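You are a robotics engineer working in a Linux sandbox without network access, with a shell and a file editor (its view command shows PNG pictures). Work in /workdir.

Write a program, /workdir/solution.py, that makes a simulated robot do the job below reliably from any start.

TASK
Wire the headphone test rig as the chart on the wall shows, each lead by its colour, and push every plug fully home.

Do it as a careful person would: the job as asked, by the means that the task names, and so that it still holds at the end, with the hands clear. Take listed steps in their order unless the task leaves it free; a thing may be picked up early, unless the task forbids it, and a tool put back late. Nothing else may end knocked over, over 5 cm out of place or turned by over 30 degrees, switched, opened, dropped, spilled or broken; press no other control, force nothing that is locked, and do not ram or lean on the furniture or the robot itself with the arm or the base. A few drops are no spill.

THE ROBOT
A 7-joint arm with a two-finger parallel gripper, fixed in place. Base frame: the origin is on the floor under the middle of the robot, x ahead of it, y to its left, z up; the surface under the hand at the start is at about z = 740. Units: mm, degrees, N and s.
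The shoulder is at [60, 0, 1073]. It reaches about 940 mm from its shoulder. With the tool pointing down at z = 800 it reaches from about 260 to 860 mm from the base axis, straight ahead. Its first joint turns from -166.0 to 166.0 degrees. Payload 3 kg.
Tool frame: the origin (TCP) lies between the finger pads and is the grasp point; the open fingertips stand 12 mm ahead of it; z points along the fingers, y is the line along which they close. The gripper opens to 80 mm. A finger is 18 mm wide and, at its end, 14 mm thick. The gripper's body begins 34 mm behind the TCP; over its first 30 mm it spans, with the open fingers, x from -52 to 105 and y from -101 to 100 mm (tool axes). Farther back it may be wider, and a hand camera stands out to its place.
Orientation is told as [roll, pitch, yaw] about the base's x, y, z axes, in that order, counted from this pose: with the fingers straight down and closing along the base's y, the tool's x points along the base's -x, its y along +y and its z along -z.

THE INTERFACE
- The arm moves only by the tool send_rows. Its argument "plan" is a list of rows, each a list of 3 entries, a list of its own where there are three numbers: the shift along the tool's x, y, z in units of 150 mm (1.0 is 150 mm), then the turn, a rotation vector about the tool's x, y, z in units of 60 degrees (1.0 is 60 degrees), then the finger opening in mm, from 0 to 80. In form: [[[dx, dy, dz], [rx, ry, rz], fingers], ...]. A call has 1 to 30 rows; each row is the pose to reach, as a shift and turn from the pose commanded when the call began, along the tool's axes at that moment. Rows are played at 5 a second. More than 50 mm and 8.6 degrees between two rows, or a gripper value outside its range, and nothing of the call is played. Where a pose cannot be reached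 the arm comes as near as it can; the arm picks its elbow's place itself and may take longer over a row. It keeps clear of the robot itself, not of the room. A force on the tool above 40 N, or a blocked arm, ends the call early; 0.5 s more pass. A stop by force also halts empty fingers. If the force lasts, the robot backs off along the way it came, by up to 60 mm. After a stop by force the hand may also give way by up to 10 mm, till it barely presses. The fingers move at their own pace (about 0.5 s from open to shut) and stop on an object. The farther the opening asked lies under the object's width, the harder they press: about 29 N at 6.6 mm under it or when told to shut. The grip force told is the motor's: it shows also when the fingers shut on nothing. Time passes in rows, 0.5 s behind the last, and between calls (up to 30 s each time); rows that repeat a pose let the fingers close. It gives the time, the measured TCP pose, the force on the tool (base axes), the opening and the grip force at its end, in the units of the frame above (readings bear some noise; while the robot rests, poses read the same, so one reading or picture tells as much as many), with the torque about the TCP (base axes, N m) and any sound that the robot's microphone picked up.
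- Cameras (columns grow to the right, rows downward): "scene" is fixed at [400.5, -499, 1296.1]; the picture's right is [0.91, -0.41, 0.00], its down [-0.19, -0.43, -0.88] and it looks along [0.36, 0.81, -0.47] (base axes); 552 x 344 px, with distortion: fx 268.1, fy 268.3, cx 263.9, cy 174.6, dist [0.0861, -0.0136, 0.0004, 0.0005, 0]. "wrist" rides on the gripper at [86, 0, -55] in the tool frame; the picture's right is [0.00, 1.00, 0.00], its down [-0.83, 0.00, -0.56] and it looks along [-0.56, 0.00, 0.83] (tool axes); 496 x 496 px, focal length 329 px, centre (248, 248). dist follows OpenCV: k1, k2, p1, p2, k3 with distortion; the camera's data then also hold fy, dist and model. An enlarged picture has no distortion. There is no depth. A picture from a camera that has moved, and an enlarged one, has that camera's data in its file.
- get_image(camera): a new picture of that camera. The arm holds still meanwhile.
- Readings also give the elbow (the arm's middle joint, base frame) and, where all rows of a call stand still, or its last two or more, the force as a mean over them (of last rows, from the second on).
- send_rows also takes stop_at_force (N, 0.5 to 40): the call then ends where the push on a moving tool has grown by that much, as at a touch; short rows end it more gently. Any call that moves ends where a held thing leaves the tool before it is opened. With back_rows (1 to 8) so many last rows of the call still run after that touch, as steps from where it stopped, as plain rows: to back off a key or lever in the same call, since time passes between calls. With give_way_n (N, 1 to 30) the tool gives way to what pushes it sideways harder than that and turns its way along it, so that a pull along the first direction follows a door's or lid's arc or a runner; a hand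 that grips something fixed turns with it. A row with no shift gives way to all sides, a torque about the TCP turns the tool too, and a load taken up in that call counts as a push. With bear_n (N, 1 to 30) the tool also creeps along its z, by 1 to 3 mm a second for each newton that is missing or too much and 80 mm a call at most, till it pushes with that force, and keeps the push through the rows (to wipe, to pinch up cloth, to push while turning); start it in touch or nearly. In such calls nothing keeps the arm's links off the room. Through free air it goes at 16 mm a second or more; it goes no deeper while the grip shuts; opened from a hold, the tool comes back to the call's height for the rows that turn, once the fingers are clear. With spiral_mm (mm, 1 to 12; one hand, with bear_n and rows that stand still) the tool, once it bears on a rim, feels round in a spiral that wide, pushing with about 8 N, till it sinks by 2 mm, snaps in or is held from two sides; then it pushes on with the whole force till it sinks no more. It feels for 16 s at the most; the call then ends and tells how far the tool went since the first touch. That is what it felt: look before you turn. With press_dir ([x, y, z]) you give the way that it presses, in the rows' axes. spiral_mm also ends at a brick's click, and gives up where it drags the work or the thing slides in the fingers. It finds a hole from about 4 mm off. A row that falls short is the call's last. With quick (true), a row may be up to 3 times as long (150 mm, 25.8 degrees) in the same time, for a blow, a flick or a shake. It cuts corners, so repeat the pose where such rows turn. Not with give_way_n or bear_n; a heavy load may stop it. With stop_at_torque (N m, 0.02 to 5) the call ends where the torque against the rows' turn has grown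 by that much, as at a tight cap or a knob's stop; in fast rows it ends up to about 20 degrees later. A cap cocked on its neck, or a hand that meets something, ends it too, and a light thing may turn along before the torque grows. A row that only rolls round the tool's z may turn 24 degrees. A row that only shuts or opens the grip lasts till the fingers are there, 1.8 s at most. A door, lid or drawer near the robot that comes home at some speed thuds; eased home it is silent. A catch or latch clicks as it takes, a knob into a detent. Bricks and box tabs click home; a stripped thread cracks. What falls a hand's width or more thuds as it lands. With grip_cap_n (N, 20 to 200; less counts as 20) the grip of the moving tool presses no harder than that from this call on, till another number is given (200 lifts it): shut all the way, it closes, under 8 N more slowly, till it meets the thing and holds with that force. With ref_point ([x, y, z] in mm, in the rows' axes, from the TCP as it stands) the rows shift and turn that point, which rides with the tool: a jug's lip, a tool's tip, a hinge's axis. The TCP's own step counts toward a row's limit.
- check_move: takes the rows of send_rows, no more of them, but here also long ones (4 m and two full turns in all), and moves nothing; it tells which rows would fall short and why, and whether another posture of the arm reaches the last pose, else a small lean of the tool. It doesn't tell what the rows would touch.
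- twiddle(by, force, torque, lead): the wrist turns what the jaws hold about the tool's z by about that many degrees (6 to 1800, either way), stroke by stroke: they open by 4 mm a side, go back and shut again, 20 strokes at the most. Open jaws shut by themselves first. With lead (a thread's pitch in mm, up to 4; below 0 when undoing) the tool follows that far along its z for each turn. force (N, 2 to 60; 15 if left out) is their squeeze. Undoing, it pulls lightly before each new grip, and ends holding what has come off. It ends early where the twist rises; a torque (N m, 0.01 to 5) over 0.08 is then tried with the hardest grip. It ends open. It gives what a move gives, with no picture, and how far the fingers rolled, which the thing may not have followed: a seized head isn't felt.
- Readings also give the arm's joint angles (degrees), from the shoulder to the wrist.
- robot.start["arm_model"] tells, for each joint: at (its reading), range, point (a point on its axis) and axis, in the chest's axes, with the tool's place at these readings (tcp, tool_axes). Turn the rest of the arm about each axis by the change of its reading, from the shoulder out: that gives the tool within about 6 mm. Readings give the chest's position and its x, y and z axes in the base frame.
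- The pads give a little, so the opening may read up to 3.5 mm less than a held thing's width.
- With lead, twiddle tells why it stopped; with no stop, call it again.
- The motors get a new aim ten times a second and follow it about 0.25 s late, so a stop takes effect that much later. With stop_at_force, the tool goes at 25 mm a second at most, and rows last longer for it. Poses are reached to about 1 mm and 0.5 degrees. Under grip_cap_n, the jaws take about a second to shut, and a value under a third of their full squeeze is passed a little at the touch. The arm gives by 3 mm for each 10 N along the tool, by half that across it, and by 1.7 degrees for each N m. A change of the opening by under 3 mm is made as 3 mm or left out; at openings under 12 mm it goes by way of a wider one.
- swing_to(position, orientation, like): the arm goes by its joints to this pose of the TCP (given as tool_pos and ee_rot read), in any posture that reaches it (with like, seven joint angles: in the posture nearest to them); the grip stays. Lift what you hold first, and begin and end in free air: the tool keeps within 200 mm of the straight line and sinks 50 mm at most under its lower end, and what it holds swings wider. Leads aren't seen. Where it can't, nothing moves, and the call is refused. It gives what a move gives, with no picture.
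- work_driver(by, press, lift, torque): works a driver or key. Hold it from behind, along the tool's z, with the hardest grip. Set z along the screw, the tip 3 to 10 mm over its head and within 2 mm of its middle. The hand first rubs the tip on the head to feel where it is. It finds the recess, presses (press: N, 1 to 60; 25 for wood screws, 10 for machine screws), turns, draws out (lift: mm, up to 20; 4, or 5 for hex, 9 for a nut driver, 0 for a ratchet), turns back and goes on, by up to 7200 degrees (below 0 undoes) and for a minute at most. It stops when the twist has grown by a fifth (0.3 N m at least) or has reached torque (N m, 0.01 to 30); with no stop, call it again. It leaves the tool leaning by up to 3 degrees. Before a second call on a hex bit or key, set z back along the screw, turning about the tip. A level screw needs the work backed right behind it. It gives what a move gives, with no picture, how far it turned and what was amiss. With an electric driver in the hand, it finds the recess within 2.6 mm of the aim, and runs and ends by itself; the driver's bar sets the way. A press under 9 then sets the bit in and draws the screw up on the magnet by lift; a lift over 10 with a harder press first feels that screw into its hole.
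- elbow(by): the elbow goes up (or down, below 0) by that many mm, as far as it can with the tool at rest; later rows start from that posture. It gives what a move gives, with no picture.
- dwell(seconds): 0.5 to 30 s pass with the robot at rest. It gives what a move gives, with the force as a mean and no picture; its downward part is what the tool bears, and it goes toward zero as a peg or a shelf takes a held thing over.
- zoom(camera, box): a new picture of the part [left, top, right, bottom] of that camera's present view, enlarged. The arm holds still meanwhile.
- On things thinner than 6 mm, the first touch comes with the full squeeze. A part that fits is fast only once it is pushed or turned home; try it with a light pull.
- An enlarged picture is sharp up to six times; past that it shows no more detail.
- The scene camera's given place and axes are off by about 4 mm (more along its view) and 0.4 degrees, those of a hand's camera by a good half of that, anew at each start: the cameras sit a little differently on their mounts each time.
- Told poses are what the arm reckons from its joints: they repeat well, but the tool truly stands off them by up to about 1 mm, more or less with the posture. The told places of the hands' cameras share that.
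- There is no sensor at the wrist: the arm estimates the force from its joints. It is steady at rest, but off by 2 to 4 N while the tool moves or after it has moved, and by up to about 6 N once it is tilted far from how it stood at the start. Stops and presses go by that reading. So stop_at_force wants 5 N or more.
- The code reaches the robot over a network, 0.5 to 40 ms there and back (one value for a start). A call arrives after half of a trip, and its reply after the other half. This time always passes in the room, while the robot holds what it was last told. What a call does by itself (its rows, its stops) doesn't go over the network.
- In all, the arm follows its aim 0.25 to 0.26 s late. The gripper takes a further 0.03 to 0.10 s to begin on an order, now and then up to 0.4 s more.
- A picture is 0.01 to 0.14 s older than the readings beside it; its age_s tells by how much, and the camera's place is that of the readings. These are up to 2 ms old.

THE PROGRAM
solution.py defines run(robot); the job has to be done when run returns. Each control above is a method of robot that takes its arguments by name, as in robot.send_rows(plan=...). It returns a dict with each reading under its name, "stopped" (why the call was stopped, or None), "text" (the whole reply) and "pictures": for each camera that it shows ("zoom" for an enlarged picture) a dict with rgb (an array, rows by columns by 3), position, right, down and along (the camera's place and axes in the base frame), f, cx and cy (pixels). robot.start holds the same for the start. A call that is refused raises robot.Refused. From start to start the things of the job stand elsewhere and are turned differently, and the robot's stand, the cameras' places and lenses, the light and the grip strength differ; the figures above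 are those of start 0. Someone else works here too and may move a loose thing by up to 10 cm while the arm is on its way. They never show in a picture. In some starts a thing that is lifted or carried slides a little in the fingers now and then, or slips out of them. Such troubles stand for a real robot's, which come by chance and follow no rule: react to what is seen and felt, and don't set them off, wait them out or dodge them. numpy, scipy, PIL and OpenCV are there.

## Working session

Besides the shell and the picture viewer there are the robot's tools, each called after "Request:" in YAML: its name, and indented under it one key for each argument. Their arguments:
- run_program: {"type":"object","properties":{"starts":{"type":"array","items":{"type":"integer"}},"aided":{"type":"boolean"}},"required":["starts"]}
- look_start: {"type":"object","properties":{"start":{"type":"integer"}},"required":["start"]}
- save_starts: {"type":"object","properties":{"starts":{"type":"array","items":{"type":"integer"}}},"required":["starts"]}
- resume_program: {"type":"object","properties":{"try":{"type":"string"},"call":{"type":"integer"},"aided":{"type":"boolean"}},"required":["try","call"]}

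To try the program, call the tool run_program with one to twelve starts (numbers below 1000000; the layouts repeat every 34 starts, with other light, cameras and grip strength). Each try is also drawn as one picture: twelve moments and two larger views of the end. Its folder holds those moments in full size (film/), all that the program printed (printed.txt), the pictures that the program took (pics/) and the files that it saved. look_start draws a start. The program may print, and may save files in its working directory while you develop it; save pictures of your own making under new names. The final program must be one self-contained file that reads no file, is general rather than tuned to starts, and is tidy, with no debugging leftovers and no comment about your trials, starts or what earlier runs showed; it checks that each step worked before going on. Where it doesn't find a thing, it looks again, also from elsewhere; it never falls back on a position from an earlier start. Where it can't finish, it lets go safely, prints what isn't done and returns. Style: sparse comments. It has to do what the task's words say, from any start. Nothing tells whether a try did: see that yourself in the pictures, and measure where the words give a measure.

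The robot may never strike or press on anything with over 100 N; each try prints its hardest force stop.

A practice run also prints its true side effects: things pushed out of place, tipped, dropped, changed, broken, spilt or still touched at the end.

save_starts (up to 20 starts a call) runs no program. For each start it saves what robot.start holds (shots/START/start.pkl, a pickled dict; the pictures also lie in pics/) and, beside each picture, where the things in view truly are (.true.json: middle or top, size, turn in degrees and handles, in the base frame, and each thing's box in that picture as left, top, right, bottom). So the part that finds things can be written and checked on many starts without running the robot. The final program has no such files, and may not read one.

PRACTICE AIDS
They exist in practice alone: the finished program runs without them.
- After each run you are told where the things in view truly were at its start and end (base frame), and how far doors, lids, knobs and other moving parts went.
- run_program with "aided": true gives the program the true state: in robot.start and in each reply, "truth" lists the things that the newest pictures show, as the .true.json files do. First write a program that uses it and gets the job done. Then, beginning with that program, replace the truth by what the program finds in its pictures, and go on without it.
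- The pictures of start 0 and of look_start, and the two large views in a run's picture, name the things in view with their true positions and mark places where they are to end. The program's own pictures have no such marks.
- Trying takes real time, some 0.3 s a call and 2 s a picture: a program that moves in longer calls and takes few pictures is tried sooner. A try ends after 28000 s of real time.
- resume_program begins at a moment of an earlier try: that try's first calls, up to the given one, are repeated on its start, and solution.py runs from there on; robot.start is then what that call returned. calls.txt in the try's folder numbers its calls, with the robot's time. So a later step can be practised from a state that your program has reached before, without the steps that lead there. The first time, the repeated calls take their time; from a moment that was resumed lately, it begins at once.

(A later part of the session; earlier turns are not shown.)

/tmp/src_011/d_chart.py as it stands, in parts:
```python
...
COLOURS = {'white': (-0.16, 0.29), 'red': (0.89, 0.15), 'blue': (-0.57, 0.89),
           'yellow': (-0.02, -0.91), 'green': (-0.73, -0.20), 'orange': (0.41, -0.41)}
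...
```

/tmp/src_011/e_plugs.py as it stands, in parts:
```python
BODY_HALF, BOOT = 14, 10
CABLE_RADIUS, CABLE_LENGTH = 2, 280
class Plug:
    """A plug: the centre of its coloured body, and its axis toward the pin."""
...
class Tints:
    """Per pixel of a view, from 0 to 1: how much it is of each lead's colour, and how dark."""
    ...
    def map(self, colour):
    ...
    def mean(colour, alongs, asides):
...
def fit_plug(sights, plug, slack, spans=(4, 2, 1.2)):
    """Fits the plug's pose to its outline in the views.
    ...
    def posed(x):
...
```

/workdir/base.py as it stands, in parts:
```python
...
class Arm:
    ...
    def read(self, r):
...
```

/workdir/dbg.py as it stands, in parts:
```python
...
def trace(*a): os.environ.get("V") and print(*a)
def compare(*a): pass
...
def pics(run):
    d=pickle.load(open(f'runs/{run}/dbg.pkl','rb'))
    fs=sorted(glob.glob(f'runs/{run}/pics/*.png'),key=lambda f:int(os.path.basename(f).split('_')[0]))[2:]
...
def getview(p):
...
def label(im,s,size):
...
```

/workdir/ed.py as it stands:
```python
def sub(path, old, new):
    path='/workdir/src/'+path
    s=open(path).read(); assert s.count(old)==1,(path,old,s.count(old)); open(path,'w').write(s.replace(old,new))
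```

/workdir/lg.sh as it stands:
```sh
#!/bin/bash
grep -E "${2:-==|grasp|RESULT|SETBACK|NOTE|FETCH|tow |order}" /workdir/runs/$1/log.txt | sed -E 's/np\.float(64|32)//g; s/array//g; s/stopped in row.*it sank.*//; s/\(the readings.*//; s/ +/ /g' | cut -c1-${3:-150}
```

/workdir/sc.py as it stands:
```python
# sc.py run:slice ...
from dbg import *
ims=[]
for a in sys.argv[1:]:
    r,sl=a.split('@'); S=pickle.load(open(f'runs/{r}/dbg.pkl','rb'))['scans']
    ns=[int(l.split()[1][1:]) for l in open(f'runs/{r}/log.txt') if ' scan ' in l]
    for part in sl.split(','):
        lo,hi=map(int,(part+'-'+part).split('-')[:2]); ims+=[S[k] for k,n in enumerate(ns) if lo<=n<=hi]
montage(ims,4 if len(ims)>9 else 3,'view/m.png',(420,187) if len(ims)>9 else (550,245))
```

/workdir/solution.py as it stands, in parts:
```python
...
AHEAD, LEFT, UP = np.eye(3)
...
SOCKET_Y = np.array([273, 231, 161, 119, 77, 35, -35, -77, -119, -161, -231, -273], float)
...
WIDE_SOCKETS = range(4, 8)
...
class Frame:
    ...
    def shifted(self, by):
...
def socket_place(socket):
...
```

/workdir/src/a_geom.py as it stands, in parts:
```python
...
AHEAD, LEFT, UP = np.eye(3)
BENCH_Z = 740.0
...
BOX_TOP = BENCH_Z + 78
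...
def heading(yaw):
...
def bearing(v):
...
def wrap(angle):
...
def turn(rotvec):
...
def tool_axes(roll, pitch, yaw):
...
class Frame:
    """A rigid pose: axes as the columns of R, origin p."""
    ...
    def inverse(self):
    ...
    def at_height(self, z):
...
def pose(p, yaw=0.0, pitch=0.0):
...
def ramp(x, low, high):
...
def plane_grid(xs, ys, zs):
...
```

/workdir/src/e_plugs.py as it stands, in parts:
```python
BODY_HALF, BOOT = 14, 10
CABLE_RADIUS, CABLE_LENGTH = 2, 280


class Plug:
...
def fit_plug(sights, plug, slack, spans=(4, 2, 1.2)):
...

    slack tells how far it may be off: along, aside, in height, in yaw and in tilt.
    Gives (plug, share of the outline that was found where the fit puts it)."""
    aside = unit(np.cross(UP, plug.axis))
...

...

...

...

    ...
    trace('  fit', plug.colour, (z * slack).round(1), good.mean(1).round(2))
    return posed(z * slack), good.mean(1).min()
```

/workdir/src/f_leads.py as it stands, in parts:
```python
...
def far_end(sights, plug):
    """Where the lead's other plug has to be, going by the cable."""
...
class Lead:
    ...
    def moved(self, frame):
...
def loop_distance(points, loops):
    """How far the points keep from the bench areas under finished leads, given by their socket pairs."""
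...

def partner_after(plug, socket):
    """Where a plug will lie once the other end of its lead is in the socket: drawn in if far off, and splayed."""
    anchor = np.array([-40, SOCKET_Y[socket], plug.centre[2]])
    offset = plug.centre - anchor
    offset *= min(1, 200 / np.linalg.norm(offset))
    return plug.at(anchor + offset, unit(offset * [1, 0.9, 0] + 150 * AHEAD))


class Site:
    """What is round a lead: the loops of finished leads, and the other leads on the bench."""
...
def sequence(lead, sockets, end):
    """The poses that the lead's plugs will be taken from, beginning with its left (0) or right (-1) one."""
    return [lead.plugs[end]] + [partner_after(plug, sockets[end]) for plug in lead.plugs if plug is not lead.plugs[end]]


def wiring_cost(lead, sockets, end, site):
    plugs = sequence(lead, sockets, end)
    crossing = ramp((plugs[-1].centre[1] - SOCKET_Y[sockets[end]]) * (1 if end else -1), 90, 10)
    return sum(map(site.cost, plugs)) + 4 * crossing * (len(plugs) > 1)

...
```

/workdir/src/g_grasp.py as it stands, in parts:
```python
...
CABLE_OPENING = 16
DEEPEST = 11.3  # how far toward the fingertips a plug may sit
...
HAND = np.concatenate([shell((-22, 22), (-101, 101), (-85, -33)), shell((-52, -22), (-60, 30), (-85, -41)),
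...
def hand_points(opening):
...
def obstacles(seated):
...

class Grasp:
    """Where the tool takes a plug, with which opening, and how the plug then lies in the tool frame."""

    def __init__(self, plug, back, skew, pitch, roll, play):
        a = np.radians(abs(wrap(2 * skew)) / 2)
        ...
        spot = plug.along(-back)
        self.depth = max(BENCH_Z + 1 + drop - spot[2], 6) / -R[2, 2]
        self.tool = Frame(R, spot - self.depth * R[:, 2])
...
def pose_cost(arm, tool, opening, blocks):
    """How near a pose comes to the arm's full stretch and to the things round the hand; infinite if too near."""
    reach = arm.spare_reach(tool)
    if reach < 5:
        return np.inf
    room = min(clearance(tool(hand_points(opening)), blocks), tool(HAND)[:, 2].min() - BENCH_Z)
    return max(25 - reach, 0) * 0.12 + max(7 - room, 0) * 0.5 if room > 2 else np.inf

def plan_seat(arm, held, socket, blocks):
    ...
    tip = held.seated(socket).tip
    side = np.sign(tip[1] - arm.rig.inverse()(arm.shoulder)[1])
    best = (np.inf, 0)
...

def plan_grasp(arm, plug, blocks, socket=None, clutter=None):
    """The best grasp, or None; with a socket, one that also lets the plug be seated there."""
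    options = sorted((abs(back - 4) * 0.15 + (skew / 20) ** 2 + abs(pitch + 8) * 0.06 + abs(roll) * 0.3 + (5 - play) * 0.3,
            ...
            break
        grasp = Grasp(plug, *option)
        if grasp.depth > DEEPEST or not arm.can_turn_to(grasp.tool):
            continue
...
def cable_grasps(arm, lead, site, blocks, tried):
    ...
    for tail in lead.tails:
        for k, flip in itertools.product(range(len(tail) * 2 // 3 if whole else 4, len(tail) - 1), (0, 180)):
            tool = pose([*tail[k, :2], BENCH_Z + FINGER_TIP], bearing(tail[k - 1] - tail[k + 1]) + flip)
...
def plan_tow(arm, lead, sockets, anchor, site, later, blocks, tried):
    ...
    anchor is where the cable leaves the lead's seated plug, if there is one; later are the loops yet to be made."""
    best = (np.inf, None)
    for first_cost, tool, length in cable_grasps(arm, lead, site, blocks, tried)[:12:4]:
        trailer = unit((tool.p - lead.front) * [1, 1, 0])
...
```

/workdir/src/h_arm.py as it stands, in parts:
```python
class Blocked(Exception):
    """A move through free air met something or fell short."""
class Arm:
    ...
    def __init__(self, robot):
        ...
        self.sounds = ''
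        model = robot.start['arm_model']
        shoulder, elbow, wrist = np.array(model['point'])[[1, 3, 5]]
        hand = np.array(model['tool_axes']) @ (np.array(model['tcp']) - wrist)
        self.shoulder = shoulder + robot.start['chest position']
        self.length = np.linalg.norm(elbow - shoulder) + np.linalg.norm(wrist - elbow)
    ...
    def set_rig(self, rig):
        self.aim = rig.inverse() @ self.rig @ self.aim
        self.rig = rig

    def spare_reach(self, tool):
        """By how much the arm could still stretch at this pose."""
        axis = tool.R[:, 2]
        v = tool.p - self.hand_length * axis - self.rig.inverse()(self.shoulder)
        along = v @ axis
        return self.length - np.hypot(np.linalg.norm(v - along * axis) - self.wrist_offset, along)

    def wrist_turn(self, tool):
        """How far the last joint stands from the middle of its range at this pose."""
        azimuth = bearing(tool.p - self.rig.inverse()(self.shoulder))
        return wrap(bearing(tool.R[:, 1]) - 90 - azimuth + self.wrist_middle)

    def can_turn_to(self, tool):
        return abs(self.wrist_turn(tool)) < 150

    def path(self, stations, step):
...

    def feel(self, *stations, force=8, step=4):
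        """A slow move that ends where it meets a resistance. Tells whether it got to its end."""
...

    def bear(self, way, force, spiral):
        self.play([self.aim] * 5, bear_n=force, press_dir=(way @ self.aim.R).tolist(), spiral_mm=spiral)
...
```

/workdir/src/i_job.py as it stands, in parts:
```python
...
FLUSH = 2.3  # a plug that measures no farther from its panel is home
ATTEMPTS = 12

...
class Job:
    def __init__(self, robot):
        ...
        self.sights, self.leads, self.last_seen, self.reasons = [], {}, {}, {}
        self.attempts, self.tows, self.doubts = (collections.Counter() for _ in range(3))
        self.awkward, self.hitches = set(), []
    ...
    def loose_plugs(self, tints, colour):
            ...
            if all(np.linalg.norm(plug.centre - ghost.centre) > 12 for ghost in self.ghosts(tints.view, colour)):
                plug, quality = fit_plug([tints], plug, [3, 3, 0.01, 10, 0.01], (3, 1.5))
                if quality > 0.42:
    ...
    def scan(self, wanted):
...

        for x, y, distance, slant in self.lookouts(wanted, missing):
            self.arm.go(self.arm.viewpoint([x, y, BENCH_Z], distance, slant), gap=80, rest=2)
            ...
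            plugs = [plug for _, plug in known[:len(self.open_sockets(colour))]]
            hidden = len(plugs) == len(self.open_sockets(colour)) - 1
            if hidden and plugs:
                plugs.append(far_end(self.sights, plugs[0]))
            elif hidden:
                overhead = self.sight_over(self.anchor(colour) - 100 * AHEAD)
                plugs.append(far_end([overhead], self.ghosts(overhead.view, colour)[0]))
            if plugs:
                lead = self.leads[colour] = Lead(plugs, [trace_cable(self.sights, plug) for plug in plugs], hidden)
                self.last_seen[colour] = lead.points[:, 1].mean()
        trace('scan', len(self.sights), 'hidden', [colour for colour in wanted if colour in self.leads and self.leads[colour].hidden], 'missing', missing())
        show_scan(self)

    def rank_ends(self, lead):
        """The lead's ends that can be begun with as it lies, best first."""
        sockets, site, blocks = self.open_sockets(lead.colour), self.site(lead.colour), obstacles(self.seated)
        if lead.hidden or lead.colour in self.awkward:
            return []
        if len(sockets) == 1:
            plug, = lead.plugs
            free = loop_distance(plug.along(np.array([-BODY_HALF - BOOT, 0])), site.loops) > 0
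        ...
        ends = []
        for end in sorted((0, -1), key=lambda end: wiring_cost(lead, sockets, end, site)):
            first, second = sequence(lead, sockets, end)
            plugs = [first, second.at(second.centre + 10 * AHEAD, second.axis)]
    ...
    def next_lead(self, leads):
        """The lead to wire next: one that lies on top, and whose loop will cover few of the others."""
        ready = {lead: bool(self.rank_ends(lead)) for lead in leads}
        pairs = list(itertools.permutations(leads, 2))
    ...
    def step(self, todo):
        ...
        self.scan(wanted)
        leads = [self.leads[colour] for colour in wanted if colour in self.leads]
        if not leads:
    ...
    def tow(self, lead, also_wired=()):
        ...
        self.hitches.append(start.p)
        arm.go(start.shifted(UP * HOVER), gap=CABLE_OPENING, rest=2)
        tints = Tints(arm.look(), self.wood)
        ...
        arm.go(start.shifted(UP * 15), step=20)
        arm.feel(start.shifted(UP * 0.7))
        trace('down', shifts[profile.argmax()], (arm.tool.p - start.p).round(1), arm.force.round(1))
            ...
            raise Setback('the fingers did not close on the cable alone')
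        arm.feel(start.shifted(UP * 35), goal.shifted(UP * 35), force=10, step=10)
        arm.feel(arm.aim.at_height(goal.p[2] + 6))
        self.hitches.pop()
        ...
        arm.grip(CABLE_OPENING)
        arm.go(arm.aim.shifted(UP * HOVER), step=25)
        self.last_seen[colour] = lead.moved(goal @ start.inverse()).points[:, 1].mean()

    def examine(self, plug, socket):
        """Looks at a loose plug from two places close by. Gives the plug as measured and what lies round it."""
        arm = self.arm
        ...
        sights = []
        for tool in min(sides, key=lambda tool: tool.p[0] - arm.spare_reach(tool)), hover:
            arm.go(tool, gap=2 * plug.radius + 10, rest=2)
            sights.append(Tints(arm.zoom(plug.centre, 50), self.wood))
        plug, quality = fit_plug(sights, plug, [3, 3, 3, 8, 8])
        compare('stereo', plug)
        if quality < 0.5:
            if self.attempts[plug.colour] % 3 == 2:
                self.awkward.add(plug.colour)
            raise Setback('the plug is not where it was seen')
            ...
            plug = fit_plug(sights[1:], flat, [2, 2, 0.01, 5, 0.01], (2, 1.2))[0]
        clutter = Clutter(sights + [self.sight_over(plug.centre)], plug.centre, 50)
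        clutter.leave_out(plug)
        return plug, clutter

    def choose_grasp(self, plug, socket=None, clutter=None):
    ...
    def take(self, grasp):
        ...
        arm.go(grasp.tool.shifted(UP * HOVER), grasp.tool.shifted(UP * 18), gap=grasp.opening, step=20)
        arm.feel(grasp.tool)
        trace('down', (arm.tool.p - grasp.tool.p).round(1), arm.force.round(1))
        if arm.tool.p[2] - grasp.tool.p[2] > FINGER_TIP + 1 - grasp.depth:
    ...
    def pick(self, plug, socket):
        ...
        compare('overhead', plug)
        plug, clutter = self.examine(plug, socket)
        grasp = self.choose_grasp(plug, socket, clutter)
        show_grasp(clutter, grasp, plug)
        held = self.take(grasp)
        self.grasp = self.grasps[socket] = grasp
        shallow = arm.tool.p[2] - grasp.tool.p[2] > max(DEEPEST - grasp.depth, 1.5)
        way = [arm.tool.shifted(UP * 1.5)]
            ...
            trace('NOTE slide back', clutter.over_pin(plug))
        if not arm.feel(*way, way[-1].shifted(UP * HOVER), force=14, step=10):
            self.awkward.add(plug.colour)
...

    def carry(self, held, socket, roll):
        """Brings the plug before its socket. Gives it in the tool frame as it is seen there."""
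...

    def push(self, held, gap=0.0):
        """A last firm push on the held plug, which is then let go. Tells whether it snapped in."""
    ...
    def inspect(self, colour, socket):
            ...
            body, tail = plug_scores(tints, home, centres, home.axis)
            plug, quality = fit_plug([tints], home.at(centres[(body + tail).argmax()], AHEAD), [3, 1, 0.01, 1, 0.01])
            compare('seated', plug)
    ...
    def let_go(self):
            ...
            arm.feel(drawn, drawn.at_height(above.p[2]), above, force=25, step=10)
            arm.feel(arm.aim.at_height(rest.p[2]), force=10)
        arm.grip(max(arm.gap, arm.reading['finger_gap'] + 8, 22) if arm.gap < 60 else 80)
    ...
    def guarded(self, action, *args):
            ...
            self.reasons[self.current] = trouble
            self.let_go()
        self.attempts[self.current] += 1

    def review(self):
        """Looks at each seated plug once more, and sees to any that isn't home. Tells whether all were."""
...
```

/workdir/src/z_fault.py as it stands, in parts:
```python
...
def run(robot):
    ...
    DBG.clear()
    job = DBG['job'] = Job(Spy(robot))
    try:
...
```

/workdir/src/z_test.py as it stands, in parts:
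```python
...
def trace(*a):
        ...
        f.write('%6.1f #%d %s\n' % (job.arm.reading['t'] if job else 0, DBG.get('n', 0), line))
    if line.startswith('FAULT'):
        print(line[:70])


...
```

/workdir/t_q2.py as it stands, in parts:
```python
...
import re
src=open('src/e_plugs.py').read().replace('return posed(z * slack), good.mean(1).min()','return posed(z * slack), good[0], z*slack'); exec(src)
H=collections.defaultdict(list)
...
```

```bash
cd /workdir && python3 - <<'E'
from ed import sub
# arm
sub('h_arm.py','''class Blocked(Exception):''','''CRAMPED = 255  # the arm twists itself where its wrist comes nearer to the shoulder


class Blocked(Exception):''')
sub('h_arm.py','''    def spare_reach(self, tool):
        """By how much the arm could still stretch at this pose."""
        axis = tool.R[:, 2]
        v = tool.p - self.hand_length * axis - self.rig.inverse()(self.shoulder)
        along = v @ axis
        return self.length - np.hypot(np.linalg.norm(v - along * axis) - self.wrist_offset, along)

    def wrist_turn(self, tool):
        """How far the last joint stands from the middle of its range at this pose."""
        azimuth = bearing(tool.p - self.rig.inverse()(self.shoulder))
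        return wrap(bearing(tool.R[:, 1]) - 90 - azimuth + self.wrist_middle)

    def can_turn_to(self, tool):
        return abs(self.wrist_turn(tool)) < 150
''','''    def stretch(self, tool):
        """How far the wrist is from the shoulder at this pose."""
        axis = tool.R[:, 2]
        v = tool.p - self.hand_length * axis - self.shoulder
        along = v @ axis
        return np.hypot(np.linalg.norm(v - along * axis) - self.wrist_offset, along)

    def spare_reach(self, tool):
        return self.length - self.stretch(tool)

    def wrist_turn(self, tool):
        """How far the last joint stands from the middle of its range at this pose."""
        return wrap(bearing(tool.R[:, 1]) - 90 - bearing(tool.p - self.shoulder) + self.wrist_middle)

    def reaches(self, tool):
        return CRAMPED < self.stretch(tool) < self.length - 5 and abs(self.wrist_turn(tool)) < 150

    def eased(self, tool):
        """The pose, leaned away from the robot by as much as keeps the arm from cramping."""
        axis = heading(bearing(tool.p - self.shoulder) + 90)
        leaned = [Frame(turn(axis * lean) @ tool.R, tool.p) for lean in (0, 7, 14, 21)]
        return max(leaned, key=lambda tool: min(self.stretch(tool), CRAMPED + 45))

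    def unwind(self):
        """Where the joints have wandered from the plain posture, takes that up again, high over the bench."""
        joints = self.reading['joint angles']
        if abs(joints[2]) < 40 and abs(joints[4]) < 70:
            return
        self.play(self.path([self.eased(self.aim.at_height(max(self.aim.p[2], BOX_TOP + 170)))], 30))
        perch = self.rig @ self.viewpoint([-140, self.aim.p[1], BENCH_Z], 360, 0)
        angles = Rotation.from_matrix(perch.R @ tool_axes(0, 0, 0)).as_euler('xyz', degrees=True)
        azimuth = float(bearing(perch.p - self.rig(self.shoulder)))
        self.reading = self.robot.swing_to(position=perch.p.tolist(), orientation=angles.tolist(),
                                           like=[azimuth, 15, 0, 115, 0, 75, azimuth - float(angles[2])])
        trace('NOTE unwind', joints, self.reading['joint angles'])
        self.aim = self.tool
''')
sub('h_arm.py','''        self.aim = rig.inverse() @ self.rig @ self.aim
        self.rig = rig''','''        change = rig.inverse() @ self.rig
        self.aim, self.shoulder, self.rig = change @ self.aim, change(self.shoulder), rig''')
sub('h_arm.py','force=8, step=4','force=13, step=4')
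# grasp
sub('g_grasp.py','arm.rig.inverse()(arm.shoulder)[1]','arm.shoulder[1]')
sub('g_grasp.py','''    """How near a pose comes to the arm's full stretch and to the things round the hand; infinite if too near."""
    reach = arm.spare_reach(tool)
    if reach < 5:
        return np.inf
    room = min(clearance(tool(hand_points(opening)), blocks), tool(HAND)[:, 2].min() - BENCH_Z)
    return max(25 - reach, 0) * 0.12 + max(7 - room, 0) * 0.5 if room > 2 else np.inf''','''    """How near a pose comes to the arm's limits and to the things round the hand; infinite if too near."""
    if not arm.reaches(tool):
        return np.inf
    strain = 3 * ramp(arm.spare_reach(tool), 25, 0) + ramp(arm.stretch(tool), CRAMPED + 45, CRAMPED)
    room = min(clearance(tool(hand_points(opening)), blocks), tool(HAND)[:, 2].min() - BENCH_Z)
    return strain + max(7 - room, 0) * 0.5 if room > 2 else np.inf''')
sub('g_grasp.py','if grasp.depth > DEEPEST or not arm.can_turn_to(grasp.tool):','if grasp.depth > DEEPEST or not arm.reaches(grasp.tool):')
E
grep -n "shoulder\|can_turn_to" src/*.py | grep -v h_arm; sed -n 543,547p runs/015_start13/calls.txt | cut -c1-120; head -3 runs/015_start13/calls.txt | cut -c1-150
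```

```text
src/g_grasp.py:109:    """Gives (cost, roll): rolling the hand about the plug, toward the shoulder, gains reach at far sockets."""
src/g_grasp.py:111:    side = np.sign(tip[1] - arm.shoulder[1])
src/g_grasp.py:165:            if arm.can_turn_to(tool) and arm.spare_reach(tool) > 5 and clearance(tool(hand), blocks) > 3:
src/g_grasp.py:192:            if (cost < best[0] and arm.can_turn_to(goal) and arm.spare_reach(goal) > 5
543 818.1 s send_rows
544 819.2 s send_rows
545 819.2 s get_image
546 821.4 s send_rows
547 821.5 s get_image
1 5.6 s send_rows
2 5.7 s get_image
3 5.7 s get_image
```

```bash
cd /workdir && python3 - <<'E'
from ed import sub
sub('g_grasp.py','''class Grasp:
    """Where the tool takes a plug, with which opening, and how the plug then lies in the tool frame."""

    def __init__(self, plug, back, skew, pitch, roll, play):''','''def cable_beside(tints, plug):
    """Whether a cable lies so close along the plug that the fingers would take it up too."""
    bed = Frame(turn(UP * plug.yaw), plug.centre).at_height(BENCH_Z + CABLE_RADIUS)
    for colour, side in itertools.product(COLOURS, (-1, 1)):
        asides = plug.radius + (2.5 if colour == plug.colour else 1.5) + np.arange(4)
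        if tints.at(colour, bed(plane_grid(np.arange(-13, 6, 2), side * asides, [0]))).max(1).mean() > 0.4:
            return True
    return False


class Grasp:
    """Where the tool takes a plug, with which opening, and how the plug then lies in the tool frame."""

    def __init__(self, plug, floor, back, skew, pitch, roll, play):''')
sub('g_grasp.py','BENCH_Z + 1 + drop','BENCH_Z + floor + drop')
sub('g_grasp.py','''def plan_grasp(arm, plug, blocks, socket=None, clutter=None):
    """The best grasp, or None; with a socket, one that also lets the plug be seated there."""''','''def plan_grasp(arm, plug, blocks, socket=None, clutter=None, floor=1.0):
    """The best grasp that keeps `floor` over the bench, or None; with a socket, one that lets the plug be seated there."""''')
sub('g_grasp.py','Grasp(plug, *option)','Grasp(plug, floor, *option)')
E
cat > t_b.py <<'E'
from dbg import *
import re
ims=[];N=0
for run in [os.path.basename(r) for r in sorted(glob.glob('runs/01[245]_start*'))]:
    P=pics(run); colour=None
    for l in open(f'runs/{run}/log.txt'):
        if ' == ' in l: colour=l.split()[3]
        m=re.match(r'\s*\S+ #(\d+) stereo \[(.*?)\] yaw (\S+) tilt (\S+)',l)
        if not m: continue
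        n=int(m[1]); c=np.array(m[2].split(),float); N+=1
        plug=Plug(colour,colour in('blue','yellow'),c,heading(float(m[3])))
        T=Tints(getview(P[n]),P[n]['wood'])
        if cable_beside(T,plug): ims.append(label(T.view.rgb.astype(np.uint8),f'{run[9:]}:{n} z{c[2]-740:.0f}',200))
print(N,len(ims)); montage(ims[:16],8,'view/m.png')
E
python3 t_b.py
```

```text
281 34
```

View /workdir/view/m.png

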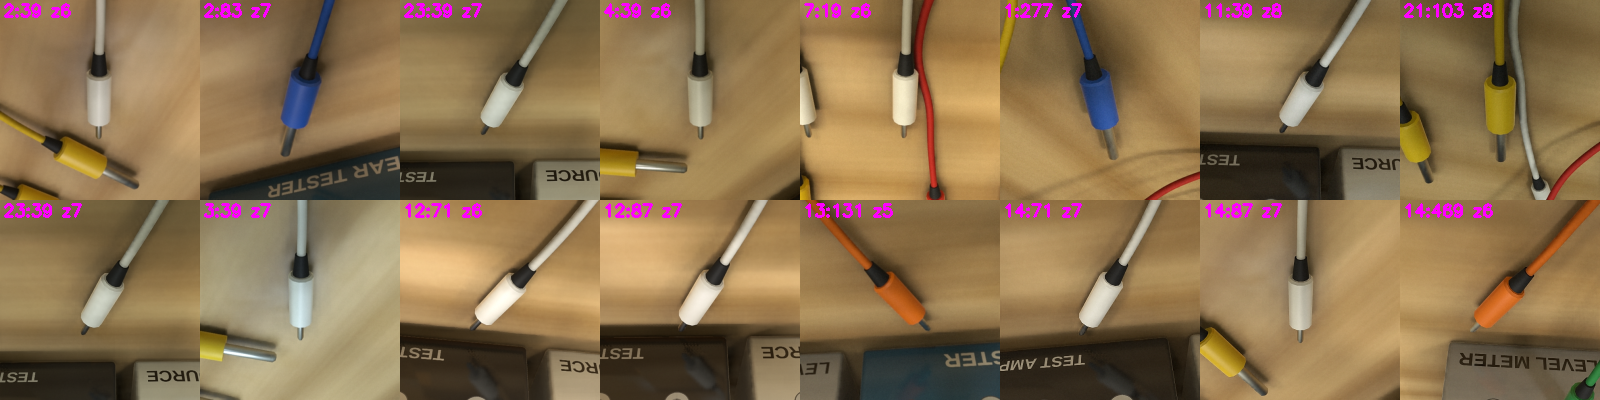

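```bash
cd /workdir && python3 - <<'E'
from ed import sub
sub('g_grasp.py','''    for colour, side in itertools.product(COLOURS, (-1, 1)):
        asides = plug.radius + (2.5 if colour == plug.colour else 1.5) + np.arange(4)
        if tints.at(colour, bed(plane_grid(np.arange(-13, 6, 2), side * asides, [0]))).max(1).mean() > 0.4:
            return True
    return False
''','''    strips = [bed(plane_grid(np.arange(-13, 6, 2), side * (plug.radius + np.arange(1.5, 5)), [0])) for side in (-1, 1)]
    return any((tints.at(colour, strip) > 0.85).any(1).mean() > 0.5
               for colour in COLOURS if colour != plug.colour for strip in strips)
''')
E
python3 t_b.py
```

```text
281 5
```

View /workdir/view/m.png

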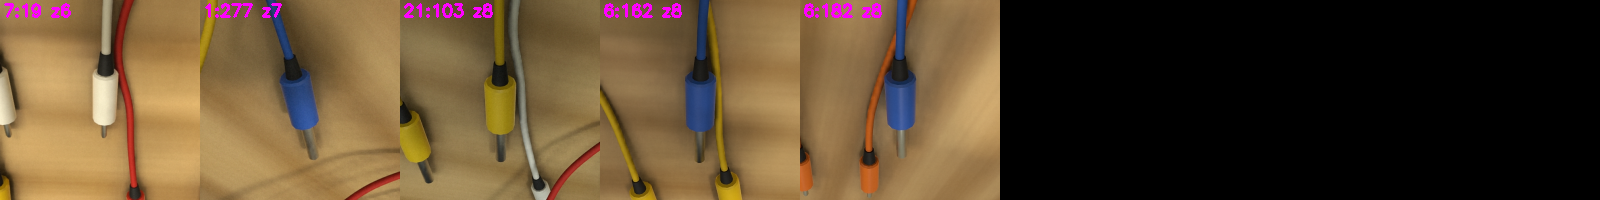

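```bash
cd /workdir && python3 - <<'E'
from ed import sub
sub('h_arm.py','for lean in (0, 7, 14, 21)]','for lean in range(0, 22, 3)]')
sub('h_arm.py','''    def bear(self''','''    def descend(self, goal):
        """Feels its way down to a pose; the last bit goes by the measured height, as the bench may be very near."""
        if self.feel(goal.shifted(UP * 2)):
            self.feel(self.aim.shifted(UP * max(goal.p[2] - self.tool.p[2], -3)))

    def bear(self''')
# fit
sub('e_plugs.py','''    Gives (plug, share of the outline that was found where the fit puts it)."""''','''    Gives the plug, and the share found where the fit puts it: of the whole outline, and of its worse end."""''')
sub('e_plugs.py','''    return posed(z * slack), good.mean(1).min()''','''    return posed(z * slack), good.mean(1).min(), min(good[:, FRONT_EDGE].mean(), good[:, REAR_EDGE].mean())''')
sub('e_plugs.py','''CABLE_RADIUS, CABLE_LENGTH = 2, 280
''','''CABLE_RADIUS, CABLE_LENGTH = 2, 280
FRONT_EDGE, REAR_EDGE = slice(20, 29), slice(29, None)  # among the points of an outline
''')
# leads
sub('f_leads.py','''def partner_after(plug, socket):
    """Where a plug will lie once the other end of its lead is in the socket: drawn in if far off, and splayed."""
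    anchor = np.array([-40, SOCKET_Y[socket], plug.centre[2]])
    offset = plug.centre - anchor
    offset *= min(1, 200 / np.linalg.norm(offset))
''','''def spread(plug, sockets, end):
    """How far a plug lies to the side of the socket that its lead's other end goes to, counted toward its own socket."""
    return (plug.centre[1] - SOCKET_Y[sockets[end]]) * (1 if end else -1)


def partner_after(plug, sockets, end):
    """Where a plug will lie once its lead's other end is seated: dragged along by a narrow bight, drawn in, splayed."""
    anchor = np.array([-40, SOCKET_Y[sockets[end]], plug.centre[2]])
    offset = plug.centre - anchor
    offset[0] += ramp(offset[0], -80, -145) * (22 + 110 * ramp(spread(plug, sockets, end), 95, 10))
    offset *= min(1, 222 / np.linalg.norm(offset))
''')
sub('f_leads.py','partner_after(plug, sockets[end])','partner_after(plug, sockets, end)')
sub('f_leads.py','''    crossing = ramp((plugs[-1].centre[1] - SOCKET_Y[sockets[end]]) * (1 if end else -1), 90, 10)
    return sum(map(site.cost, plugs)) + 4 * crossing * (len(plugs) > 1)''','''    narrow = ramp(spread(plugs[-1], sockets, end), 90, 10)
    crosswise = ramp(abs(bearing(lead.front - lead.bight)), 60, 90)
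    return sum(map(site.cost, plugs)) + (4 * narrow + 2 * crosswise) * (len(plugs) > 1)''')
# tows
sub('g_grasp.py','''range(len(tail) * 2 // 3 if whole else 4, len(tail) - 1)''','''range(4, len(tail) - 1)''')
sub('g_grasp.py','if arm.can_turn_to(tool) and arm.spare_reach(tool) > 5 and clearance','if arm.reaches(tool) and clearance')
sub('g_grasp.py','''            if (cost < best[0] and arm.can_turn_to(goal) and arm.spare_reach(goal) > 5
                    and abs(arm.wrist_turn(goal) - arm.wrist_turn(tool)) < 150''','''            if (cost < best[0] and arm.reaches(arm.eased(goal)) and abs(arm.wrist_turn(goal) - arm.wrist_turn(tool)) < 150''')
sub('g_grasp.py','''    best = (np.inf, None)
    for first_cost''','''    best = (np.inf if anchor is None else 11, None)
    for first_cost''')
# job
sub('i_job.py','ATTEMPTS = 12','ATTEMPTS = 20')
sub('i_job.py','''        self.attempts, self.tows, self.doubts = (collections.Counter() for _ in range(3))''','''        self.attempts, self.tows, self.misses, self.doubts, self.begun = (collections.Counter() for _ in range(5))''')
sub('i_job.py','plug, quality = fit_plug([tints], plug, [3, 3, 0.01, 10, 0.01], (3, 1.5))','plug, quality, _ = fit_plug([tints], plug, [3, 3, 0.01, 10, 0.01], (3, 1.5))')
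sub('i_job.py','''        for x, y, distance, slant in self.lookouts(wanted, missing):''','''        self.arm.unwind()
        for x, y, distance, slant in self.lookouts(wanted, missing):''')
sub('i_job.py','''            hidden = len(plugs) == len(self.open_sockets(colour)) - 1
            if hidden and plugs:
                plugs.append(far_end(self.sights, plugs[0]))
            elif hidden:
                overhead = self.sight_over(self.anchor(colour) - 100 * AHEAD)
                plugs.append(far_end([overhead], self.ghosts(overhead.view, colour)[0]))
            if plugs:
''','''            if plugs:
                if hidden := len(plugs) < len(self.open_sockets(colour)):
                    plugs.append(far_end(self.sights, plugs[0]))
''')
sub('i_job.py','''    def rank_ends(self, lead):
        """The lead's ends that can be begun with as it lies, best first."""''','''    def rank_ends(self, lead):
        """The lead's left (0) and right (-1) end, the better one to begin with first."""
        sockets, site = self.open_sockets(lead.colour), self.site(lead.colour)
        return sorted((0, -1), key=lambda end: wiring_cost(lead, sockets, end, site) + 1.5 * max(self.begun[sockets[end]] - 1, 0))

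    def ready_ends(self, lead):
        """The lead's ends that can be begun with as it lies."""''')
sub('i_job.py','''        for end in sorted((0, -1), key=lambda end: wiring_cost(lead, sockets, end, site)):
            first''','''        for end in self.rank_ends(lead):
            first''')
sub('i_job.py','bool(self.rank_ends(lead))','bool(self.ready_ends(lead))')
s=open('src/i_job.py').read()
a=s.index("        leads = [self.leads[colour] for colour in wanted if colour in self.leads]"); b=s.index("        arm.go(start.shifted(UP * HOVER), gap=CABLE_OPENING, rest=2)")
s=s[:a]+'''        for socket, grasp in self.grasps.items():
            colour = grasp.held.colour
            unseen = colour in wanted and (colour not in self.leads or self.leads[colour].hidden)
            if unseen and socket not in self.seated and self.inspect(colour, socket) is not None:
                self.current = colour
                return self.secure(colour, socket, False)
        leads = [self.leads[colour] for colour in wanted if colour in self.leads]
        if not leads:
            return self.unplug(self.current, 'no loose plug is to be seen')
        lead = self.next_lead(leads)
        colour = lead.colour
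        for other in leads:
            in_the_way = loop_distance(other.bight[None], [self.wiring[colour]]) < 35
            if other is not lead and in_the_way and self.tows[other.colour] < 2 and self.tow(other, [colour]):
                return
        self.current = colour
        ends, stuck = self.ready_ends(lead), lead.hidden or colour in self.awkward
        self.awkward.discard(colour)
        allowed = 2 if len(lead.plugs) == 1 else ATTEMPTS if stuck else 3
        if not ends and self.tows[colour] < allowed and self.tow(lead):
            return
        if stuck:
            return self.unplug(colour, 'a plug cannot be got at')
        self.wire(lead, (ends or self.rank_ends(lead))[0])

    def wire(self, lead, end):
        colour, sockets = lead.colour, self.open_sockets(lead.colour)
        plugs, socket = sequence(lead, sockets, end), sockets[end]
        trace('==', colour, socket, [(p.centre[:2].round(), round(p.yaw)) for p in plugs], self.ready_ends(lead), round(wiring_cost(lead, sockets, end, self.site(colour)), 1))
        self.begun[socket] += 1
        held = self.pick(plugs[0], socket)
        self.secure(colour, socket, self.insert(held, socket))
        self.last_seen[colour], self.tows[colour] = plugs[-1].centre[1], 0

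    def unplug(self, colour, why):
        """Begins a lead anew: its seated plug is drawn out and laid down, so that all of it can be towed."""
        for socket in set(self.wiring[colour]) & set(self.seated):
            self.take(self.choose_grasp(self.seated.pop(socket)))
            self.grasp, self.tows[colour] = self.grasps[socket], 0
            self.begun[socket] += 2
        self.attempts[colour] += 1
        raise Setback(why)

    def tow(self, lead, also_wired=()):
        """Takes the lead by its cable and draws it to where its plugs can be gripped. Tells whether there was a way."""
        arm, colour = self.arm, lead.colour
        later = Site([self.wiring[other] for other in self.unfinished() if other != colour], [])
        plan = plan_tow(arm, lead, self.open_sockets(colour), self.anchor(colour), self.site(colour, also_wired), later,
                        obstacles(self.seated), self.hitches)
        if plan is None:
            return False
        start, goal = plan
        trace('FETCH', colour, start.p[:2].round(), goal.p[:2].round(), round(bearing(-start.R[:, 0])), round(bearing(-goal.R[:, 0])))
        self.current = colour
        self.tows[colour] += 1
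        self.hitches.append(start.p)
'''+s[b:]
a=s.index("    def carry(self"); b=s.index("    def push(self")
s=s[:a]+'''    def check_grip(self, held, socket, roll):
        """Gives the plug in the tool frame as it is seen between the fingers."""
        arm = self.arm
        trace('carried', arm.reading['finger_gap'], arm.force.round(1), arm.reading['joint angles'])
        if arm.reading['finger_gap'] < held.radius:
            raise Setback('the plug slipped out of the fingers')
        tints = Tints(arm.zoom(arm.tool(held.along(BODY_HALF / 2)), 35), self.wood)
        compare('carried', held.moved(arm.tool))
        plug, quality, ends = fit_plug([tints], held.moved(arm.tool), [2.5, 1, 1.2, 1, 3])
        compare('carried fit', plug)
        trace('  ends', ends)
        seen = plug.moved(arm.tool.inverse())
        last = placing(seen, held.seated(socket).tip, roll)
        feasible = np.isfinite(pose_cost(arm, last, 2 * held.radius, obstacles(self.seated)))
        if quality > 0.35 and ends > 0.3 and feasible and np.linalg.norm(seen.tip - held.tip) < 7:
            return seen
        self.doubt(socket, 'the plug has slid in the fingers')
        return held

    def doubt(self, socket, why):
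        """Has the plug laid down and taken anew, unless that has been tried enough."""
        self.doubts[socket] += 1
        if self.doubts[socket] % 4:
            raise Setback(why)

    def insert(self, held, socket):
        """Carries the plug to its socket, threads the pin in, pushes and lets go. Tells whether it snapped in."""
        arm, mouth = self.arm, socket_place(socket)
        roll = plan_seat(arm, self.grasp.held, socket, obstacles(self.seated))[1]
        before = placing(held, mouth - 18 * AHEAD, roll)
        arm.go(arm.aim.shifted(AHEAD * min(-60 - arm.aim.p[0], 0)), before.shifted(UP * 30), before, step=20, rest=2)
        arm.sounds = ''
        for width, lift in (3, 0.3), (5, 2), (5, -2):
            seen = self.check_grip(held, socket, roll)
            arm.go(placing(seen, mouth + UP * lift - AHEAD, roll), step=4)
            arm.bear(AHEAD, 20, width)
            trace('spiral', (arm.tool(seen.along(BODY_HALF)) - mouth).round(1), arm.force.round(1), arm.sounds, arm.reading['stopped'])
            if arm.tool(seen.tip)[0] > 5 or not arm.holding:
                return self.push(seen)
            arm.go(arm.aim.shifted(-10 * AHEAD), before, step=4, rest=2)
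        raise Setback('the pin did not find the socket')

'''+s[b:]
a=s.index("    def review(self"); 
s=s[:a]+'''    def review(self, socket):
        """Looks at a seated plug once more, and sees to it if it isn't home."""
        colour = self.current = self.seated[socket].colour
        gap = self.inspect(colour, socket)
        if gap is None or gap > self.gaps[socket] + 1:
            del self.seated[socket]
            self.secure(colour, socket, False)

    def work(self):
        self.locate_rig()
        self.study_chart()
        for _ in range(3):
            while todo := [colour for colour in self.unfinished() if self.attempts[colour] < ATTEMPTS]:
                self.guarded(self.step, todo)
                self.attempts[self.current] += 1
            sockets = sorted(self.seated)
            for socket in sockets:
                self.guarded(self.review, socket)
            if len(self.seated) == len(sockets):
                break

    def finish(self):
        arm = self.arm
        self.let_go()
        if self.wiring:
            arm.play(arm.path([arm.aim.shifted(UP * 60), arm.viewpoint([-140, 0, BENCH_Z], 360, 0)], 30))
        for colour in self.unfinished():
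            print(f'Not done: the {colour} lead is not fully plugged in ({self.reasons.get(colour, "it lies badly")}).')
'''
open('src/i_job.py','w').write(s)
sub('i_job.py','''            self.let_go()
        self.attempts[self.current] += 1
''','''            self.let_go()
''')
sub('i_job.py','arm.go(start.shifted(UP * HOVER), gap=CABLE_OPENING, rest=2)','arm.go(arm.eased(start.shifted(UP * HOVER)), gap=CABLE_OPENING, rest=2)')
sub('i_job.py','arm.feel(start.shifted(UP * 0.7))','arm.descend(start.shifted(UP * 0.7))')
sub('i_job.py','''        arm.feel(start.shifted(UP * 35), goal.shifted(UP * 35), force=10, step=10)
        arm.feel(arm.aim.at_height(goal.p[2] + 6))''','''        arm.feel(*map(arm.eased, arm.path([start.shifted(UP * 35), goal.shifted(UP * 35)], 40)), step=10)
        arm.feel(arm.aim.at_height(goal.p[2] + 10))''')
sub('i_job.py','''        arm.go(arm.aim.shifted(UP * HOVER), step=25)
        self.last_seen[colour] = lead.moved(goal @ start.inverse()).points[:, 1].mean()
''','''        self.last_seen[colour] = lead.moved(goal @ start.inverse()).points[:, 1].mean()
        arm.go(arm.eased(arm.aim.shifted(UP * HOVER)), step=25)
        return True
''')
sub('i_job.py','''        for tool in min(sides, key=lambda tool: tool.p[0] - arm.spare_reach(tool)), hover:''','''        for tool in min(sides, key=lambda tool: tool.p[0] / 200 + pose_cost(arm, tool, 25, obstacles(self.seated))), hover:''')
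sub('i_job.py','''        plug, quality = fit_plug(sights, plug, [3, 3, 3, 8, 8])
        compare('stereo', plug)
        if quality < 0.5:
            if self.attempts[plug.colour] % 3 == 2:
''','''        plug, quality, _ = fit_plug(sights, plug, [3, 3, 3, 8, 8])
        compare('stereo', plug)
        if quality < 0.5:
            self.misses[plug.colour] += 1
            if self.misses[plug.colour] > 1:
''')
sub('i_job.py','''Gives the plug as measured and what lies round it."""''','''Gives the plug as measured, and the two sights."""''')
sub('i_job.py','''        clutter = Clutter(sights + [self.sight_over(plug.centre)], plug.centre, 50)
        clutter.leave_out(plug)
        return plug, clutter
''','''        return plug, sights
''')
sub('i_job.py','''        plug, clutter = self.examine(plug, socket)
        grasp = self.choose_grasp(plug, socket, clutter)
''','''        plug, sights = self.examine(plug, socket)
        clutter = Clutter(sights + [self.sight_over(plug.centre)], plug.centre, 50)
        clutter.leave_out(plug)
        high = (self.doubts[socket] < 2 and cable_beside(sights[-1], plug)
                and plan_grasp(arm, plug, obstacles(self.seated), None, clutter, 2 * CABLE_RADIUS + 0.6))
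        grasp = high or self.choose_grasp(plug, socket, clutter)
        trace('NOTE high', high.note) if high else None  # dbg
''')
sub('i_job.py','''        shallow = arm.tool.p[2]''','''        shallow = high or arm.tool.p[2]''')
sub('i_job.py','        arm.feel(grasp.tool)\n','        arm.descend(grasp.tool)\n')
sub('i_job.py','plug, quality = fit_plug([tints], home.at','plug, quality, _ = fit_plug([tints], home.at')
sub('i_job.py','arm.feel(arm.aim.at_height(rest.p[2]), force=10)','arm.feel(arm.aim.at_height(rest.p[2]))')
sub('i_job.py',", force=14, step=10):",", step=10):")
t=open('src/z_test.py').read()
f='''

_insert = Job.insert


def rng():
    if 'rng' not in DBG:
        DBG['rng'] = np.random.default_rng(int(DBG['job'].robot.start['pictures']['wrist']['rgb'].sum()))
    return DBG['rng']


def faulty_insert(self, held, socket):
    arm, u = self.arm, rng().random()
    if u < 0.3:
        roll = plan_seat(arm, self.grasp.held, socket, obstacles(self.seated))[1]
        clear = arm.aim.shifted(AHEAD * min(-60 - arm.aim.p[0], 0))
        before = placing(held, socket_place(socket) - 18 * AHEAD, roll)
        path = arm.path([clear, before.shifted(UP * 30), before], 20)
        k = int(rng().integers(1, len(path) + 1))
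        arm.play(path[:k])
        trace('FAULT drop', held.colour, socket, k, len(path), arm.tool.p.round())
        arm.grip(24)
        arm.play([arm.aim] * 2)
        arm.grip(0)
        raise Blocked('fault')
    if u < 0.45:
        tilt, shift = rng().uniform(-14, 14), rng().uniform(-1, 1, 3) * [6, 0, 3]
        trace('FAULT slide', held.colour, socket, round(tilt), shift.round(1))
        held = held.at(held.centre + shift, turn(LEFT * tilt) @ held.axis)
    return _insert(self, held, socket)


Job.insert = faulty_insert
'''
t=t.replace("""    if line.startswith('FAULT'):
        print(line[:70])
""","")
open('src/z_test.py','w').write(t)
open('src/zz_fault.py','w').write(f)
E
rm src/z_fault.py
cat > build.sh <<'E'
#!/bin/bash
# build.sh [extra tails...] : debug build
cd /workdir; : > solution.py
for f in src/[a-y]_*.py src/z_test.py "$@"; do cat $f >> solution.py; printf '\n\n' >> solution.py; done
python3 -m py_compile solution.py; python3 -m pyflakes solution.py 2>/dev/null; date
E
cat > mkresume.py <<'E'
# mkresume.py RUN CALL -> src/zz_resume.py
from dbg import *
import re
run,call=sys.argv[1],int(sys.argv[2]); st=int(run.split('start')[1])
p=[q for q in pickle.load(open(f'runs/{run}/dbg.pkl','rb'))['pics'] if q['n']<=call][-1]
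S=pickle.load(open(f'shots/{st}/start.pkl','rb')) if st<24 else pickle.load(open(f'runs/{run}/dbg.pkl','rb'))['start']
seated={}; took={}
for l in open(f'runs/{run}/log.txt'):
    w=l.split()
    if len(w)<3 or not w[1].startswith('#'): continue
    if int(w[1][1:])>call: break
    if w[2]=='==': cur=(w[3],int(w[4]))
    m=re.match(r'\s*\S+ #(\d+) stereo \[(.*?)\] yaw (\S+)',l)
    if m: took[cur]=([float(x) for x in m[2].split()],float(m[3]))
    if w[2]=='RESULT' and w[5]!='not': seated[int(w[4])]=w[3]
L=lambda x: np.array(x).tolist()
state=dict(start={k:S[k] for k in('arm_model','chest position')},rig=[L(x) for x in p['rig']],err=[L(x) for x in p['err']],mount=[L(x) for x in p['mount']],wood=L(p['wood']),seated=seated,took=took)
open('src/zz_resume.py','w').write('STATE = '+repr(state)+'''
_run = run


def restore(self):
    arm = self.arm
    F = lambda k: Frame(np.array(STATE[k][0]), STATE[k][1])
    arm.set_rig(F('rig'))
    arm.mount, arm.mount_error, self.wood = F('mount'), F('err'), np.array(STATE['wood'], np.float32)
    self.wiring = dict(white=[0, 2], red=[1, 3], blue=[4, 6], yellow=[5, 7], green=[8, 10], orange=[9, 11])
    self.kinds = {colour: Plug(colour, sockets[0] in WIDE_SOCKETS) for colour, sockets in self.wiring.items()}
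    self.last_seen = {colour: 1.3 * SOCKET_Y[sockets].mean() for colour, sockets in self.wiring.items()}
    for s, c in STATE['seated'].items():
        self.seated[s], self.gaps[s] = self.kinds[c].seated(s), 1.5
    for (c, s), (centre, yaw) in STATE['took'].items():
        self.grasps[s] = Grasp(self.kinds[c].at(centre, heading(yaw)), 1, 4, 0, -8, 0, 5)


Job.locate_rig, Job.study_chart = restore, lambda self: None


def run(robot):
    robot.start.update(robot.get_image(camera='wrist'))
    robot.start.update(STATE['start'])
    _run(robot)
''')
print(seated)
E
sed -i "s/    job = DBG\['job'\] = Job(Spy(robot))/    DBG['start'] = {k: robot.start[k] for k in ('arm_model', 'chest position')}\n&/" src/z_test.py
python3 mkresume.py 015_start13 478 && ./build.sh src/zz_resume.py
```

```text
{11: 'orange', 9: 'orange', 0: 'white', 2: 'white', 4: 'blue', 6: 'blue', 7: 'yellow', 5: 'yellow', 10: 'green'}
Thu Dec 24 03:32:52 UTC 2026
```

Request:
resume_program:
  try: "015_start13"
  call: 477
  aided: true

```text
start 13: the program ran to its end; ended at 968 s after 156 calls; force stops 0; side effects: none; picture: runs/016_start13/film.png
truly, at the start (base frame, mm): white lead middle [295.0, 318.0, 744.0]; white plug middle [349.0, 402.0, 746.0], turned -47.0 degrees; white plug middle [382.0, 370.0, 746.0], turned -49.0 degrees; red lead middle [199.0, 456.0, 743.0]; red plug middle [259.0, 538.0, 746.0], turned -51.0 degrees; red plug middle [291.0, 497.0, 746.0], turned -51.0 degrees; blue lead middle [503.0, 220.0, 743.0]; blue plug middle [580.0, 296.0, 747.0], turned -59.0 degrees; blue plug middle [607.0, 252.0, 747.0], turned -59.0 degrees; yellow lead middle [340.0, 294.0, 743.0]; yellow plug middle [440.0, 339.0, 747.0], turned -80.0 degrees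; yellow plug middle [448.0, 287.0, 747.0], turned -79.0 degrees; green lead middle [750.0, -2.0, 743.0]; green plug middle [800.0, 86.0, 746.0], turned -44.0 degrees; green plug middle [837.0, 50.0, 746.0], turned -44.0 degrees; orange lead middle [637.0, 76.0, 743.0]
truly, at the end (base frame, mm): white lead middle [363.0, 442.0, 765.0]; white plug middle [469.0, 467.0, 785.0], turned -45.0 degrees; red lead middle [393.0, 412.0, 769.0]; red plug middle [420.0, 518.0, 785.0], turned -45.0 degrees; red plug middle [499.0, 438.0, 785.0], turned -45.0 degrees; blue lead middle [502.0, 304.0, 765.0]; blue plug middle [535.0, 414.0, 785.0], turned -45.0 degrees; blue plug middle [614.0, 335.0, 785.0], turned -45.0 degrees; yellow lead middle [532.0, 273.0, 767.0]; yellow plug middle [564.0, 385.0, 785.0], turned -45.0 degrees; yellow plug middle [643.0, 305.0, 785.0], turned -45.0 degrees; green lead middle [640.0, 163.0, 771.0]; green plug middle [668.0, 270.0, 785.0], turned -45.0 degrees; green plug middle [747.0, 191.0, 785.0], turned -45.0 degrees; orange lead middle [672.0, 133.0, 769.0]; orange plug middle [697.0, 240.0, 785.0], turned -45.0 degrees
seated 12
```

```bash
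cd /workdir; ./lg.sh 016_start13 "==|FETCH|SETBACK|NOTE|tow|down|ends" 170 | cut -d' ' -f3- | head -40; python3 sc.py 016_start13@0-150
```

```text
#2 NOTE unwind [-20.5, 54.7, 58.9, 72.6, -49.6, 102.3, -8.6] [24.9, 38.1, -13.4, 70.6, -5.3, 94.6, -31.7]
#4 tow None
#4 == green 8 [(([ -27., -202.]), -10)] [] 12.0
#4 SETBACK green the hand has no room at the plug
#8 tow None
#11 down [ 0.5 -0.4 0.2] [-0.8 -0.8 -0.9]
#12 SETBACK green a plug cannot be got at
#12 NOTE put down [-242. -300. 754.] [-242. -300. 757.]
#13 NOTE ['heard: pop'] None
#20 tow ([(([-244., 278.]), 42), (([-201., 152.]), 3)], 120, (1.0), (3.6))
#20 FETCH red [-220. 227.] [-343. 141.] -30 -23
#25 down -1.0 [ 0. -0.1 1. ] [-0.4 0.3 0. ]
#28 towed 2.4 [-1. -0. 9.]
#34 == red 3 [(([-209., 163.]), 12), (([-214., 245.]), 102)] [-1] 0.1
#41 down [0.1 0.1 0.1] [-0.4 -1.2 -0.4]
#45 ends 1.0
#55 == red 1 [(([-218., 251.]), 102)] [0] 0.0
#62 down [-0.5 -0. 0.2] [-0.8 -1.1 -1.2]
#66 ends 1.0
#76 tow ([(([-202., -175.]), 11), (([-244., -296.]), -24)], 104, (1.6), (4.2))
#76 FETCH green [-270. -169.] [-329. -180.] -20 1
#81 down -0.5 [0.3 0.4 0.8] [ 0.1 -0.4 0.2]
#84 towed 2.4 [ 0. 1. 10.]
#88 == green 8 [(([-201., -192.]), -6), (([-196., -276.]), -93)] [0] 0.9
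#95 down [-0.5 0.1 0.3] [-0.4 -0.8 0.3]
#99 ends 1.0
#109 == green 10 [(([-218., -286.]), -109)] [0] 0.0
#116 down [0.1 0.1 0.2] [-1.6 -0.4 -0.7]
#120 ends 1.0
```

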